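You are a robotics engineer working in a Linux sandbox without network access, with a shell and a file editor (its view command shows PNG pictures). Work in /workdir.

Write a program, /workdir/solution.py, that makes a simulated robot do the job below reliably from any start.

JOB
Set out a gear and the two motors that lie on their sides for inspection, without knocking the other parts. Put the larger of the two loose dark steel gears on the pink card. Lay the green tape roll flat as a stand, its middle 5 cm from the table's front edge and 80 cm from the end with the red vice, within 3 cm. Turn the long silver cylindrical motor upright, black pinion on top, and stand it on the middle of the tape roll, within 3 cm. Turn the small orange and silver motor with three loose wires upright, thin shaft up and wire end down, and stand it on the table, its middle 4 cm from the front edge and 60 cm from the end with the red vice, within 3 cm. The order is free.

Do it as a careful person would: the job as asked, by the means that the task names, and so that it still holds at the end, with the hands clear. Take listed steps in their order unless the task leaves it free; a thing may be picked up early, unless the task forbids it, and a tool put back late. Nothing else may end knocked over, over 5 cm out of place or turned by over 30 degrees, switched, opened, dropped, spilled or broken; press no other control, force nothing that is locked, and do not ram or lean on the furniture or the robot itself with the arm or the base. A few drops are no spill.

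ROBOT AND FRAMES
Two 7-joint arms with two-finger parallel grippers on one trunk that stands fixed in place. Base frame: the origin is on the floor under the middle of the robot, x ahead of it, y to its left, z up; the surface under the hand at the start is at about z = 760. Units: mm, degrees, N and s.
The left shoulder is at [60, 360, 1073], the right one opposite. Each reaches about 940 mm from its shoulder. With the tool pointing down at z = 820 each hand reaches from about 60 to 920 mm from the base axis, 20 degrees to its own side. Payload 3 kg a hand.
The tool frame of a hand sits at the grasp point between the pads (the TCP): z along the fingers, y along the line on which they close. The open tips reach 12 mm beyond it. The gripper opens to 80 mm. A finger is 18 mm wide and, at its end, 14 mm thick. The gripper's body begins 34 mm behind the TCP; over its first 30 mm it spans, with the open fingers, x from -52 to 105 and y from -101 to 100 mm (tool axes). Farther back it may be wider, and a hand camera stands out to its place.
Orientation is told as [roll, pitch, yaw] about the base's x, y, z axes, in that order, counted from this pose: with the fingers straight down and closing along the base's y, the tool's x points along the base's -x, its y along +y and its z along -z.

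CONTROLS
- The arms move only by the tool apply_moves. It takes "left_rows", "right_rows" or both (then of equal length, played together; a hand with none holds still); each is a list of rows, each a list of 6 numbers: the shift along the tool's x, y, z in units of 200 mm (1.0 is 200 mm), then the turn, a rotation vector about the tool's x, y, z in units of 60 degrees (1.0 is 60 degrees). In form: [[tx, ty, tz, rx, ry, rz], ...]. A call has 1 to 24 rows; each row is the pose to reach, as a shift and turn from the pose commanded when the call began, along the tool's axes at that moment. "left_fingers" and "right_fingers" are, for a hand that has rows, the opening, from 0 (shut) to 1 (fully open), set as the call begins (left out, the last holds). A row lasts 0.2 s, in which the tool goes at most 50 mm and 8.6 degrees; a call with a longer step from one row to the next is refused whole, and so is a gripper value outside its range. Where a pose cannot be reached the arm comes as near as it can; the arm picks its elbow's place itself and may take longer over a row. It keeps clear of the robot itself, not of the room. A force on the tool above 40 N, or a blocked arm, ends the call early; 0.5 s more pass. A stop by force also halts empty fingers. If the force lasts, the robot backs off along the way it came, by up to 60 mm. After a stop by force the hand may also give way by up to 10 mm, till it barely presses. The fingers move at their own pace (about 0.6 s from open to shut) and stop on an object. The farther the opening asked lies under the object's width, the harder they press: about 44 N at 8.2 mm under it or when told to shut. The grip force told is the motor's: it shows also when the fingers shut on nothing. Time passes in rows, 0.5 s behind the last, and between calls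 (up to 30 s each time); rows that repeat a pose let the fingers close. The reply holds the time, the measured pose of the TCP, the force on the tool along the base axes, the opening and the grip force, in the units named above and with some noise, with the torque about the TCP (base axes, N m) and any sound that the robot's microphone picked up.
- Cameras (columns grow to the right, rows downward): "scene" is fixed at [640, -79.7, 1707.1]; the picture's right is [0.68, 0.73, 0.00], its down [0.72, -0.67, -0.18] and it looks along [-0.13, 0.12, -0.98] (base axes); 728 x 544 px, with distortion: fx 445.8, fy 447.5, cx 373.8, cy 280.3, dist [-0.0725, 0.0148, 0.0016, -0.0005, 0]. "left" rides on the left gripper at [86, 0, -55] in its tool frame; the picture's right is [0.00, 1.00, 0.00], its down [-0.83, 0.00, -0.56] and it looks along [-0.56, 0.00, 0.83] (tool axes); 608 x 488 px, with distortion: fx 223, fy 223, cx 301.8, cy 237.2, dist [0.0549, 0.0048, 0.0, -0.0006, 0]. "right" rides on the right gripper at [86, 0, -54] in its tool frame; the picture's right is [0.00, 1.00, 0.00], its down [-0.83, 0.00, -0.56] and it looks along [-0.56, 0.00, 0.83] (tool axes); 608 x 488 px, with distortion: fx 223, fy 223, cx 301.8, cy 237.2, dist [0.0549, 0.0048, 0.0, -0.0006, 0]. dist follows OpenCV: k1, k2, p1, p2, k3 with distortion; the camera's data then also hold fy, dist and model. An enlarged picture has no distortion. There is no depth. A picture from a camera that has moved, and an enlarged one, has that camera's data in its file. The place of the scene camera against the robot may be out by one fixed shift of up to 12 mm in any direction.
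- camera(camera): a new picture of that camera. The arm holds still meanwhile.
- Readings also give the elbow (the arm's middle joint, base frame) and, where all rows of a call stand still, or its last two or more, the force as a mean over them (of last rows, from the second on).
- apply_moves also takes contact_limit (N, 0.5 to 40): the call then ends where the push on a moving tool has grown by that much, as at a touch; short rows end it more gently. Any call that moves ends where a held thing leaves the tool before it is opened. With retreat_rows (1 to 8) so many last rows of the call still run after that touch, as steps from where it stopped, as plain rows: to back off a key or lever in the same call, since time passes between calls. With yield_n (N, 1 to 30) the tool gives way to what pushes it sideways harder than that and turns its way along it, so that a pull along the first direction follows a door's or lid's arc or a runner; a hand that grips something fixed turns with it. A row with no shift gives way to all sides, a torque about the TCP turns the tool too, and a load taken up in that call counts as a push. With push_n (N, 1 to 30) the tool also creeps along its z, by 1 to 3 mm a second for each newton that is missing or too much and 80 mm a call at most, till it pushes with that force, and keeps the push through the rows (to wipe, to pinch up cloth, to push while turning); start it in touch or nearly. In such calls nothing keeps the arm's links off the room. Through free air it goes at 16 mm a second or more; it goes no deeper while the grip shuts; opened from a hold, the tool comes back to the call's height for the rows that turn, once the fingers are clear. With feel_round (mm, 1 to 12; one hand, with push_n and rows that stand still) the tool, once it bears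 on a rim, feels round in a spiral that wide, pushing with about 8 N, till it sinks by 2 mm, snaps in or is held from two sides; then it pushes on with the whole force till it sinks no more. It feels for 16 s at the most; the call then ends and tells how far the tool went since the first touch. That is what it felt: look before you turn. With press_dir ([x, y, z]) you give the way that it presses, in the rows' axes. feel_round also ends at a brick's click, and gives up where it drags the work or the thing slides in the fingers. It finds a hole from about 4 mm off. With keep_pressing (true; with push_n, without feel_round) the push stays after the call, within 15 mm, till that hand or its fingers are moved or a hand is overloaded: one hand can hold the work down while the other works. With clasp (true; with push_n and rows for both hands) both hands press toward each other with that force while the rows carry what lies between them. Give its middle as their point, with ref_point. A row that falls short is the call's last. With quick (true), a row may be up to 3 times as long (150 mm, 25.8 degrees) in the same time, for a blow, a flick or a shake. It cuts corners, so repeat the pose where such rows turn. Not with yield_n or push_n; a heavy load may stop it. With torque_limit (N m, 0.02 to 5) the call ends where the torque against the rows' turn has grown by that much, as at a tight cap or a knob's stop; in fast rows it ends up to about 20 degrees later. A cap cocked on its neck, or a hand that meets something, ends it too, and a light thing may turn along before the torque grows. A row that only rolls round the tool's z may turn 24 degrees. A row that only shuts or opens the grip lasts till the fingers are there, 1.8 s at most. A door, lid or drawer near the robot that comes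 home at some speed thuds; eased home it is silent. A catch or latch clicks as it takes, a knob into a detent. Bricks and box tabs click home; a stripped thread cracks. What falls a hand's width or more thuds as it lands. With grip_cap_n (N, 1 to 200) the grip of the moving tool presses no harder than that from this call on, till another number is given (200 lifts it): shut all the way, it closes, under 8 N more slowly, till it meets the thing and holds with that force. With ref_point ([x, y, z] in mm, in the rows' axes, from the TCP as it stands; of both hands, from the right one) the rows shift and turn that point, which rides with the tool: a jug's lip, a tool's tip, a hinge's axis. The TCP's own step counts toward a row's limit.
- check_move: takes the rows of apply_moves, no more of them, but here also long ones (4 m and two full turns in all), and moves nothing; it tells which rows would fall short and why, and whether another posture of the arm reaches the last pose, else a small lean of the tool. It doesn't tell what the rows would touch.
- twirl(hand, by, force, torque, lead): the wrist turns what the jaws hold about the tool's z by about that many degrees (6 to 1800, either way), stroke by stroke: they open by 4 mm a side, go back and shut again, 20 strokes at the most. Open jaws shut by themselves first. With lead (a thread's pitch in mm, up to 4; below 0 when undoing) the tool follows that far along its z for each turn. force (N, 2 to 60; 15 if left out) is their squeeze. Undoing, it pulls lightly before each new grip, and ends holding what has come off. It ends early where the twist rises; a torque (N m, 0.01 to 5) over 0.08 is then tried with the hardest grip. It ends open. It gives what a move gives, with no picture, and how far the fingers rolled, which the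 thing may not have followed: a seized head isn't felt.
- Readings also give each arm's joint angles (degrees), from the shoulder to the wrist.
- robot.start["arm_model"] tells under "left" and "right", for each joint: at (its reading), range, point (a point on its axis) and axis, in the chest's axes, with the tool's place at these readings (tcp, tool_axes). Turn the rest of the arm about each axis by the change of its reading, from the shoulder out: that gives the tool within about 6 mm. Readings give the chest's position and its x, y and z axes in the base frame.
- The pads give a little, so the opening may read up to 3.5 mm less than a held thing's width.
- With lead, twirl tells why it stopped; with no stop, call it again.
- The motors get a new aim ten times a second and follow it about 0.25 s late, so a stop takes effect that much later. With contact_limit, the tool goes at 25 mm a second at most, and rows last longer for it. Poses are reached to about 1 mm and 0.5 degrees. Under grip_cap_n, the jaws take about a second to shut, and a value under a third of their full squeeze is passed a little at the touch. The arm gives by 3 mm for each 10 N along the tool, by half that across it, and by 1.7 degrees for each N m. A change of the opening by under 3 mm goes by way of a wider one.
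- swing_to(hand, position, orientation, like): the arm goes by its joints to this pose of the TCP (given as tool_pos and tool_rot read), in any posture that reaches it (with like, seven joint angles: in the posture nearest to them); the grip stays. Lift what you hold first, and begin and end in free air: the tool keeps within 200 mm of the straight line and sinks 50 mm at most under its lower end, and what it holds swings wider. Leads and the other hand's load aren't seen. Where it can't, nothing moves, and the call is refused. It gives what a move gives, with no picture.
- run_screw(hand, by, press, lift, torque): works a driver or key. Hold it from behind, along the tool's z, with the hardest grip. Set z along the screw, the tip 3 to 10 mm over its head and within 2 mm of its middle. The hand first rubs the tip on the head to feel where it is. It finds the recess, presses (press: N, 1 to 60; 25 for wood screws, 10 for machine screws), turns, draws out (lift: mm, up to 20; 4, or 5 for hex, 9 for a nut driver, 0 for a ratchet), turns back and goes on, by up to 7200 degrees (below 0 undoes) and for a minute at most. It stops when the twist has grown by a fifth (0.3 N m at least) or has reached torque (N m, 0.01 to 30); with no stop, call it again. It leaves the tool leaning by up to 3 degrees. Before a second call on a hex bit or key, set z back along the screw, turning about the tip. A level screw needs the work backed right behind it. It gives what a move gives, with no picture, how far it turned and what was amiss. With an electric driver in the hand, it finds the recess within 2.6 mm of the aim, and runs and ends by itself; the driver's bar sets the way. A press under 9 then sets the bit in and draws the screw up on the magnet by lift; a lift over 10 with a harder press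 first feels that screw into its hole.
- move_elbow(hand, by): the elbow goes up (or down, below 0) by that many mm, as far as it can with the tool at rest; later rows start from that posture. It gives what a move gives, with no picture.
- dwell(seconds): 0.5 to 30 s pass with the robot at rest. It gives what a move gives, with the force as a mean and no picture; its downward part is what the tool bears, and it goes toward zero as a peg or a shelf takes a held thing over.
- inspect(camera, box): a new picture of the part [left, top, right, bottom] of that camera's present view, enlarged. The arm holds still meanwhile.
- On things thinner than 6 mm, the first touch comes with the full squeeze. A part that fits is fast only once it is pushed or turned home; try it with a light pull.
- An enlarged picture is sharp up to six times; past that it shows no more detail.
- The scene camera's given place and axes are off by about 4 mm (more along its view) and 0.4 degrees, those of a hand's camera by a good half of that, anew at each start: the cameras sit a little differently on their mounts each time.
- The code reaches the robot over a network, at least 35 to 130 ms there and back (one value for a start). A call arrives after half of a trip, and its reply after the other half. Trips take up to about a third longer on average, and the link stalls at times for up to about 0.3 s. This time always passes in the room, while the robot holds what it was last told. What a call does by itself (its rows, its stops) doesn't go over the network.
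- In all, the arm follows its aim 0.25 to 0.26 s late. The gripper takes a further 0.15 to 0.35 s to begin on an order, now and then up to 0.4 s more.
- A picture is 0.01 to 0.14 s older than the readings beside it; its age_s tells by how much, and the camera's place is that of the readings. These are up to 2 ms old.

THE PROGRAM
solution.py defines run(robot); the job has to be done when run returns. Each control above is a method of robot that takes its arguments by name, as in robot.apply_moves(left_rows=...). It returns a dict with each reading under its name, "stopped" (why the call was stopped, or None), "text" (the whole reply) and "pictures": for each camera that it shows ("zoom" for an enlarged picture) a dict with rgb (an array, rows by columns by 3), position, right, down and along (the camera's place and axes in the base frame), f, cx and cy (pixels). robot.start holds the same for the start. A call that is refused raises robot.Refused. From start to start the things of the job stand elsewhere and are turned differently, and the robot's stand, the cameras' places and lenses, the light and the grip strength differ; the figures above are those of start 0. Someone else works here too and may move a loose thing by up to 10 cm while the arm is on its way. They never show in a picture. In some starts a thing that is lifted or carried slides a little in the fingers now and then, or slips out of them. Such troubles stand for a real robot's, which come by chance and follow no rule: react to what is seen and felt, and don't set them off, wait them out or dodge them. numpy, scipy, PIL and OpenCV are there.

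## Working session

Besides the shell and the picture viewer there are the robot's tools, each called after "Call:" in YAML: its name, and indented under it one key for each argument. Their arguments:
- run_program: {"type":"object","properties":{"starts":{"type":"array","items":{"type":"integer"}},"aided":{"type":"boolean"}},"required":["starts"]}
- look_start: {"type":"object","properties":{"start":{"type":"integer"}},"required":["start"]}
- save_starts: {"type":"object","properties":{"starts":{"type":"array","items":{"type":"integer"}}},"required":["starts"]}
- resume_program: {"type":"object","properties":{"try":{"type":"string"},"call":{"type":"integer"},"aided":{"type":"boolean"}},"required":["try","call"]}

Start 0 reads:
time_s: 0.0
left_tool_pos: [627.1, 278.6, 1067.8]
left_tool_rot: [0.0, 0.0, 0.0]
left_ft_force: [-0.1, -0.1, 0.8]
left_moment: [0.02, -0.01, 0.03]
left_finger_gap: 79.6
left_grip_force: 0.0
left_joint angles: [5.4, 4.5, 2.8, 113.4, -0.2, 62.1, 8.3]
left_elbow: [166.2, 344.5, 1382.6]
right_tool_pos: [621.6, -246.6, 1041.8]
right_tool_rot: [0.0, 0.0, 0.0]
right_ft_force: [-0.2, -0.9, 1.2]
right_moment: [-0.01, 0.03, 0.0]
right_finger_gap: 80.2
right_grip_force: 0.1
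right_joint angles: [6.8, 5.9, 4.8, 115.6, -0.6, 58.5, 11.8]
right_elbow: [172.2, -340.4, 1379.5]
chest position: [-0.1, -0.1, 1073.1]
chest axes: [[1.0, -0.0002, 0.0], [0.0002, 1.0, 0.0], [0.0, 0.0, 1.0]]
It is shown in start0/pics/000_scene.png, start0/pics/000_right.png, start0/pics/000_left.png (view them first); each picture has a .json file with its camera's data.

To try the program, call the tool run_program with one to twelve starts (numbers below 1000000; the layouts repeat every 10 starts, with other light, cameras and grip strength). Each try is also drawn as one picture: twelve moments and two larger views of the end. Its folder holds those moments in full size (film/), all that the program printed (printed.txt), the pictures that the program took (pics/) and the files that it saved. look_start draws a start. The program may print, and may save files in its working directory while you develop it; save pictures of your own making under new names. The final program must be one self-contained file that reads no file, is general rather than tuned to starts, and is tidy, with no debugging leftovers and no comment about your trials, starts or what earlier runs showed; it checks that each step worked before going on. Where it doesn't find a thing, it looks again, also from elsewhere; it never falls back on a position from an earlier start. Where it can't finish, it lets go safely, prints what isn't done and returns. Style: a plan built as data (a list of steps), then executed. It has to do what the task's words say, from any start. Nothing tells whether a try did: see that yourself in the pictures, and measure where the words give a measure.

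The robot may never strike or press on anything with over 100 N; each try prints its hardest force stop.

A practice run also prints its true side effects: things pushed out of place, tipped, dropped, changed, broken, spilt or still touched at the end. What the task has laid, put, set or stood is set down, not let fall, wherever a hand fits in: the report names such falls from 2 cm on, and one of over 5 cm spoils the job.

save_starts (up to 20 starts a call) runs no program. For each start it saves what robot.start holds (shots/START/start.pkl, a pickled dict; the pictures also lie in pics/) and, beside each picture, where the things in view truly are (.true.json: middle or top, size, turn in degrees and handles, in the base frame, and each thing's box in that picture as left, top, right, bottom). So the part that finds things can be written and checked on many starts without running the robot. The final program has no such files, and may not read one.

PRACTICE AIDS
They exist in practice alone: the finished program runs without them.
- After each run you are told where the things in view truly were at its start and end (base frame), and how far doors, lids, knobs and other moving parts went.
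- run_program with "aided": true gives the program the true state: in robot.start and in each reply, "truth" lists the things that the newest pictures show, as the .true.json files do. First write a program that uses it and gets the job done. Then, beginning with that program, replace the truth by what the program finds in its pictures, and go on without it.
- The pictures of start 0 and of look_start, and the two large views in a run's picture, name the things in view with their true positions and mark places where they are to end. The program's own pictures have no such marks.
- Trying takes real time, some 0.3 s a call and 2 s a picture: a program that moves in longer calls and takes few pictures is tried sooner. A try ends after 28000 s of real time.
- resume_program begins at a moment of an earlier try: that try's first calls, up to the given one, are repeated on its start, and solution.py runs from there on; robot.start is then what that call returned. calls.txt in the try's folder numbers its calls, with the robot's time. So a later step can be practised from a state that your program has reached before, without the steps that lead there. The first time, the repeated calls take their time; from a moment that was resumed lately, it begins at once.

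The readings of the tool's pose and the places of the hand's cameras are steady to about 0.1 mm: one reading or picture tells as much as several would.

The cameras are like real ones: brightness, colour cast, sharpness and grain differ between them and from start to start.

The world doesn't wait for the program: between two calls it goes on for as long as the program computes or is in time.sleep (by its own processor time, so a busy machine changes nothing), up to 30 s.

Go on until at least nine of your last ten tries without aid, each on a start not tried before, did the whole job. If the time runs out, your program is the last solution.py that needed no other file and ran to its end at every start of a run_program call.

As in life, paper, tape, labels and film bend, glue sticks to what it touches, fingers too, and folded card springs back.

```bash
cd /workdir; ls -laR . | head -50; cat start0/pics/*.json; nproc; python3 -c "import cv2,scipy,numpy;print(cv2.__version__,scipy.__version__,numpy.__version__)"; pip list 2>/dev/null
```

```text
.:
total 16
drwxr-xr-x  4 agent agent 4096 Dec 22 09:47 .
drwxr-xr-x 22 root  root  4096 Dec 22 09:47 ..
drwxr-xr-x  2 agent agent 4096 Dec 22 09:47 pics
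drwxr-xr-x  3 agent agent 4096 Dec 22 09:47 start0

./pics:
total 8
drwxr-xr-x 2 agent agent 4096 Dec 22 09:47 .
drwxr-xr-x 4 agent agent 4096 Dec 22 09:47 ..

./start0:
total 12
drwxr-xr-x 3 agent agent 4096 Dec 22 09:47 .
drwxr-xr-x 4 agent agent 4096 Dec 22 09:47 ..
drwxr-xr-x 2 agent agent 4096 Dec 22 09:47 pics

./start0/pics:
total 1264
drwxr-xr-x 2 agent agent   4096 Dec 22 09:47 .
drwxr-xr-x 3 agent agent   4096 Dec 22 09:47 ..
-rw-r--r-- 1 agent agent    268 Jan  1  1970 000_left.json
-rw-r--r-- 1 agent agent 366004 Jan  1  1970 000_left.png
-rw-r--r-- 1 agent agent    269 Jan  1  1970 000_right.json
-rw-r--r-- 1 agent agent 364287 Jan  1  1970 000_right.png
-rw-r--r-- 1 agent agent    272 Jan  1  1970 000_scene.json
-rw-r--r-- 1 agent agent 540077 Jan  1  1970 000_scene.png
{"position": [541.2, 277.8, 1122.1], "right": [0.0011, 1.0, -0.0013], "down": [0.8264, -0.0001, 0.563], "along": [0.563, -0.0017, -0.8264], "f": 223.0, "cx": 301.8, "cy": 237.2, "fy": 223.0, "dist": [0.0549, 0.0048, 0.0, -0.0006, 0], "model": "radial", "age_s": 0.019}{"position": [536.1, -247.4, 1096.5], "right": [0.0012, 1.0, -0.0014], "down": [0.8265, -0.0002, 0.563], "along": [0.563, -0.0018, -0.8265], "f": 223.0, "cx": 301.8, "cy": 237.2, "fy": 223.0, "dist": [0.0549, 0.0048, 0.0, -0.0006, 0], "model": "radial", "age_s": 0.041}{"position": [640.0, -79.7, 1707.1], "right": [0.6838, 0.7297, 0.0], "down": [0.7182, -0.673, -0.1767], "along": [-0.129, 0.1208, -0.9843], "f": 445.8, "cx": 373.8, "cy": 280.3, "fy": 447.5, "dist": [-0.0725, 0.0148, 0.0016, -0.0005, 0], "model": "radial", "age_s": 0.054}2
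4.12.0 1.16.1 2.3.5
```

View /workdir/start0/pics/000_scene.png

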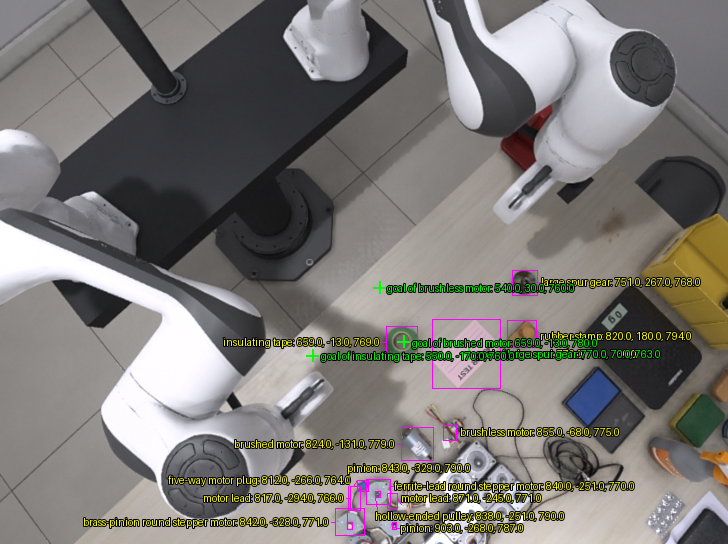

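View /workdir/start0/pics/000_right.png

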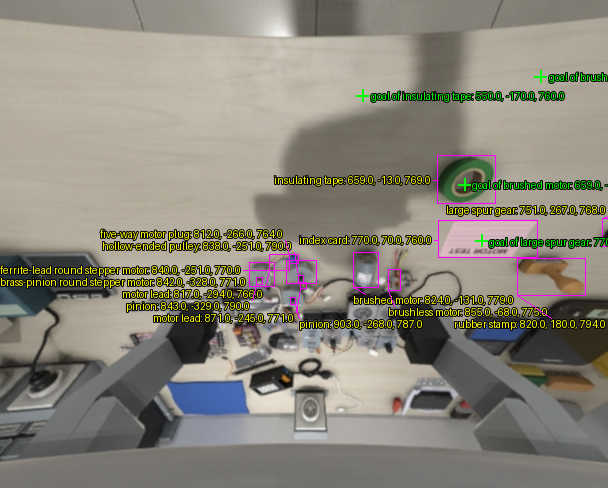

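View /workdir/start0/pics/000_left.png

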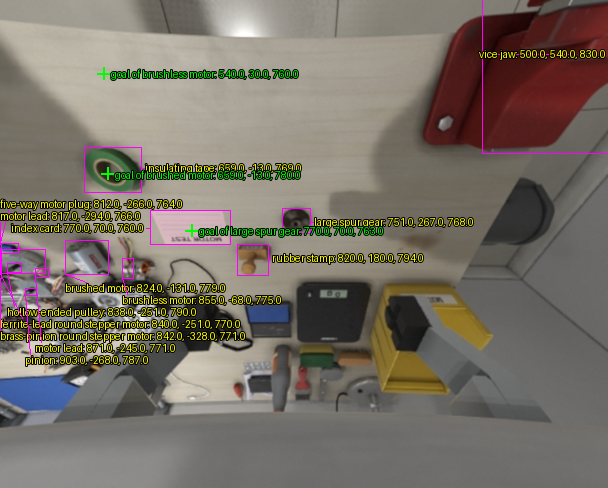

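Call:
save_starts:
  starts: [0,1,2,3,4,5,6,7,8,9,10,11,12,13,14,15,16,17,18,19]

```text
shots/0: start.pkl, pics/000_scene.true.json, pics/000_right.true.json, pics/000_left.true.json
shots/1: start.pkl, pics/000_scene.true.json, pics/000_right.true.json, pics/000_left.true.json
shots/2: start.pkl, pics/000_scene.true.json, pics/000_right.true.json, pics/000_left.true.json
shots/3: start.pkl, pics/000_scene.true.json, pics/000_right.true.json, pics/000_left.true.json
shots/4: start.pkl, pics/000_scene.true.json, pics/000_right.true.json, pics/000_left.true.json
shots/5: start.pkl, pics/000_scene.true.json, pics/000_right.true.json, pics/000_left.true.json
shots/6: start.pkl, pics/000_scene.true.json, pics/000_right.true.json, pics/000_left.true.json
shots/7: start.pkl, pics/000_scene.true.json, pics/000_right.true.json, pics/000_left.true.json
shots/8: start.pkl, pics/000_scene.true.json, pics/000_right.true.json, pics/000_left.true.json
shots/9: start.pkl, pics/000_scene.true.json, pics/000_right.true.json, pics/000_left.true.json
shots/10: start.pkl, pics/000_scene.true.json, pics/000_right.true.json, pics/000_left.true.json
shots/11: start.pkl, pics/000_scene.true.json, pics/000_right.true.json, pics/000_left.true.json
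shots/12: start.pkl, pics/000_scene.true.json, pics/000_right.true.json, pics/000_left.true.json
shots/13: start.pkl, pics/000_scene.true.json, pics/000_right.true.json, pics/000_left.true.json
shots/14: start.pkl, pics/000_scene.true.json, pics/000_right.true.json, pics/000_left.true.json
shots/15: start.pkl, pics/000_scene.true.json, pics/000_right.true.json, pics/000_left.true.json
shots/16: start.pkl, pics/000_scene.true.json, pics/000_right.true.json, pics/000_left.true.json
shots/17: start.pkl, pics/000_scene.true.json, pics/000_right.true.json, pics/000_left.true.json
shots/18: start.pkl, pics/000_scene.true.json, pics/000_right.true.json, pics/000_left.true.json
shots/19: start.pkl, pics/000_scene.true.json, pics/000_right.true.json, pics/000_left.true.json
```

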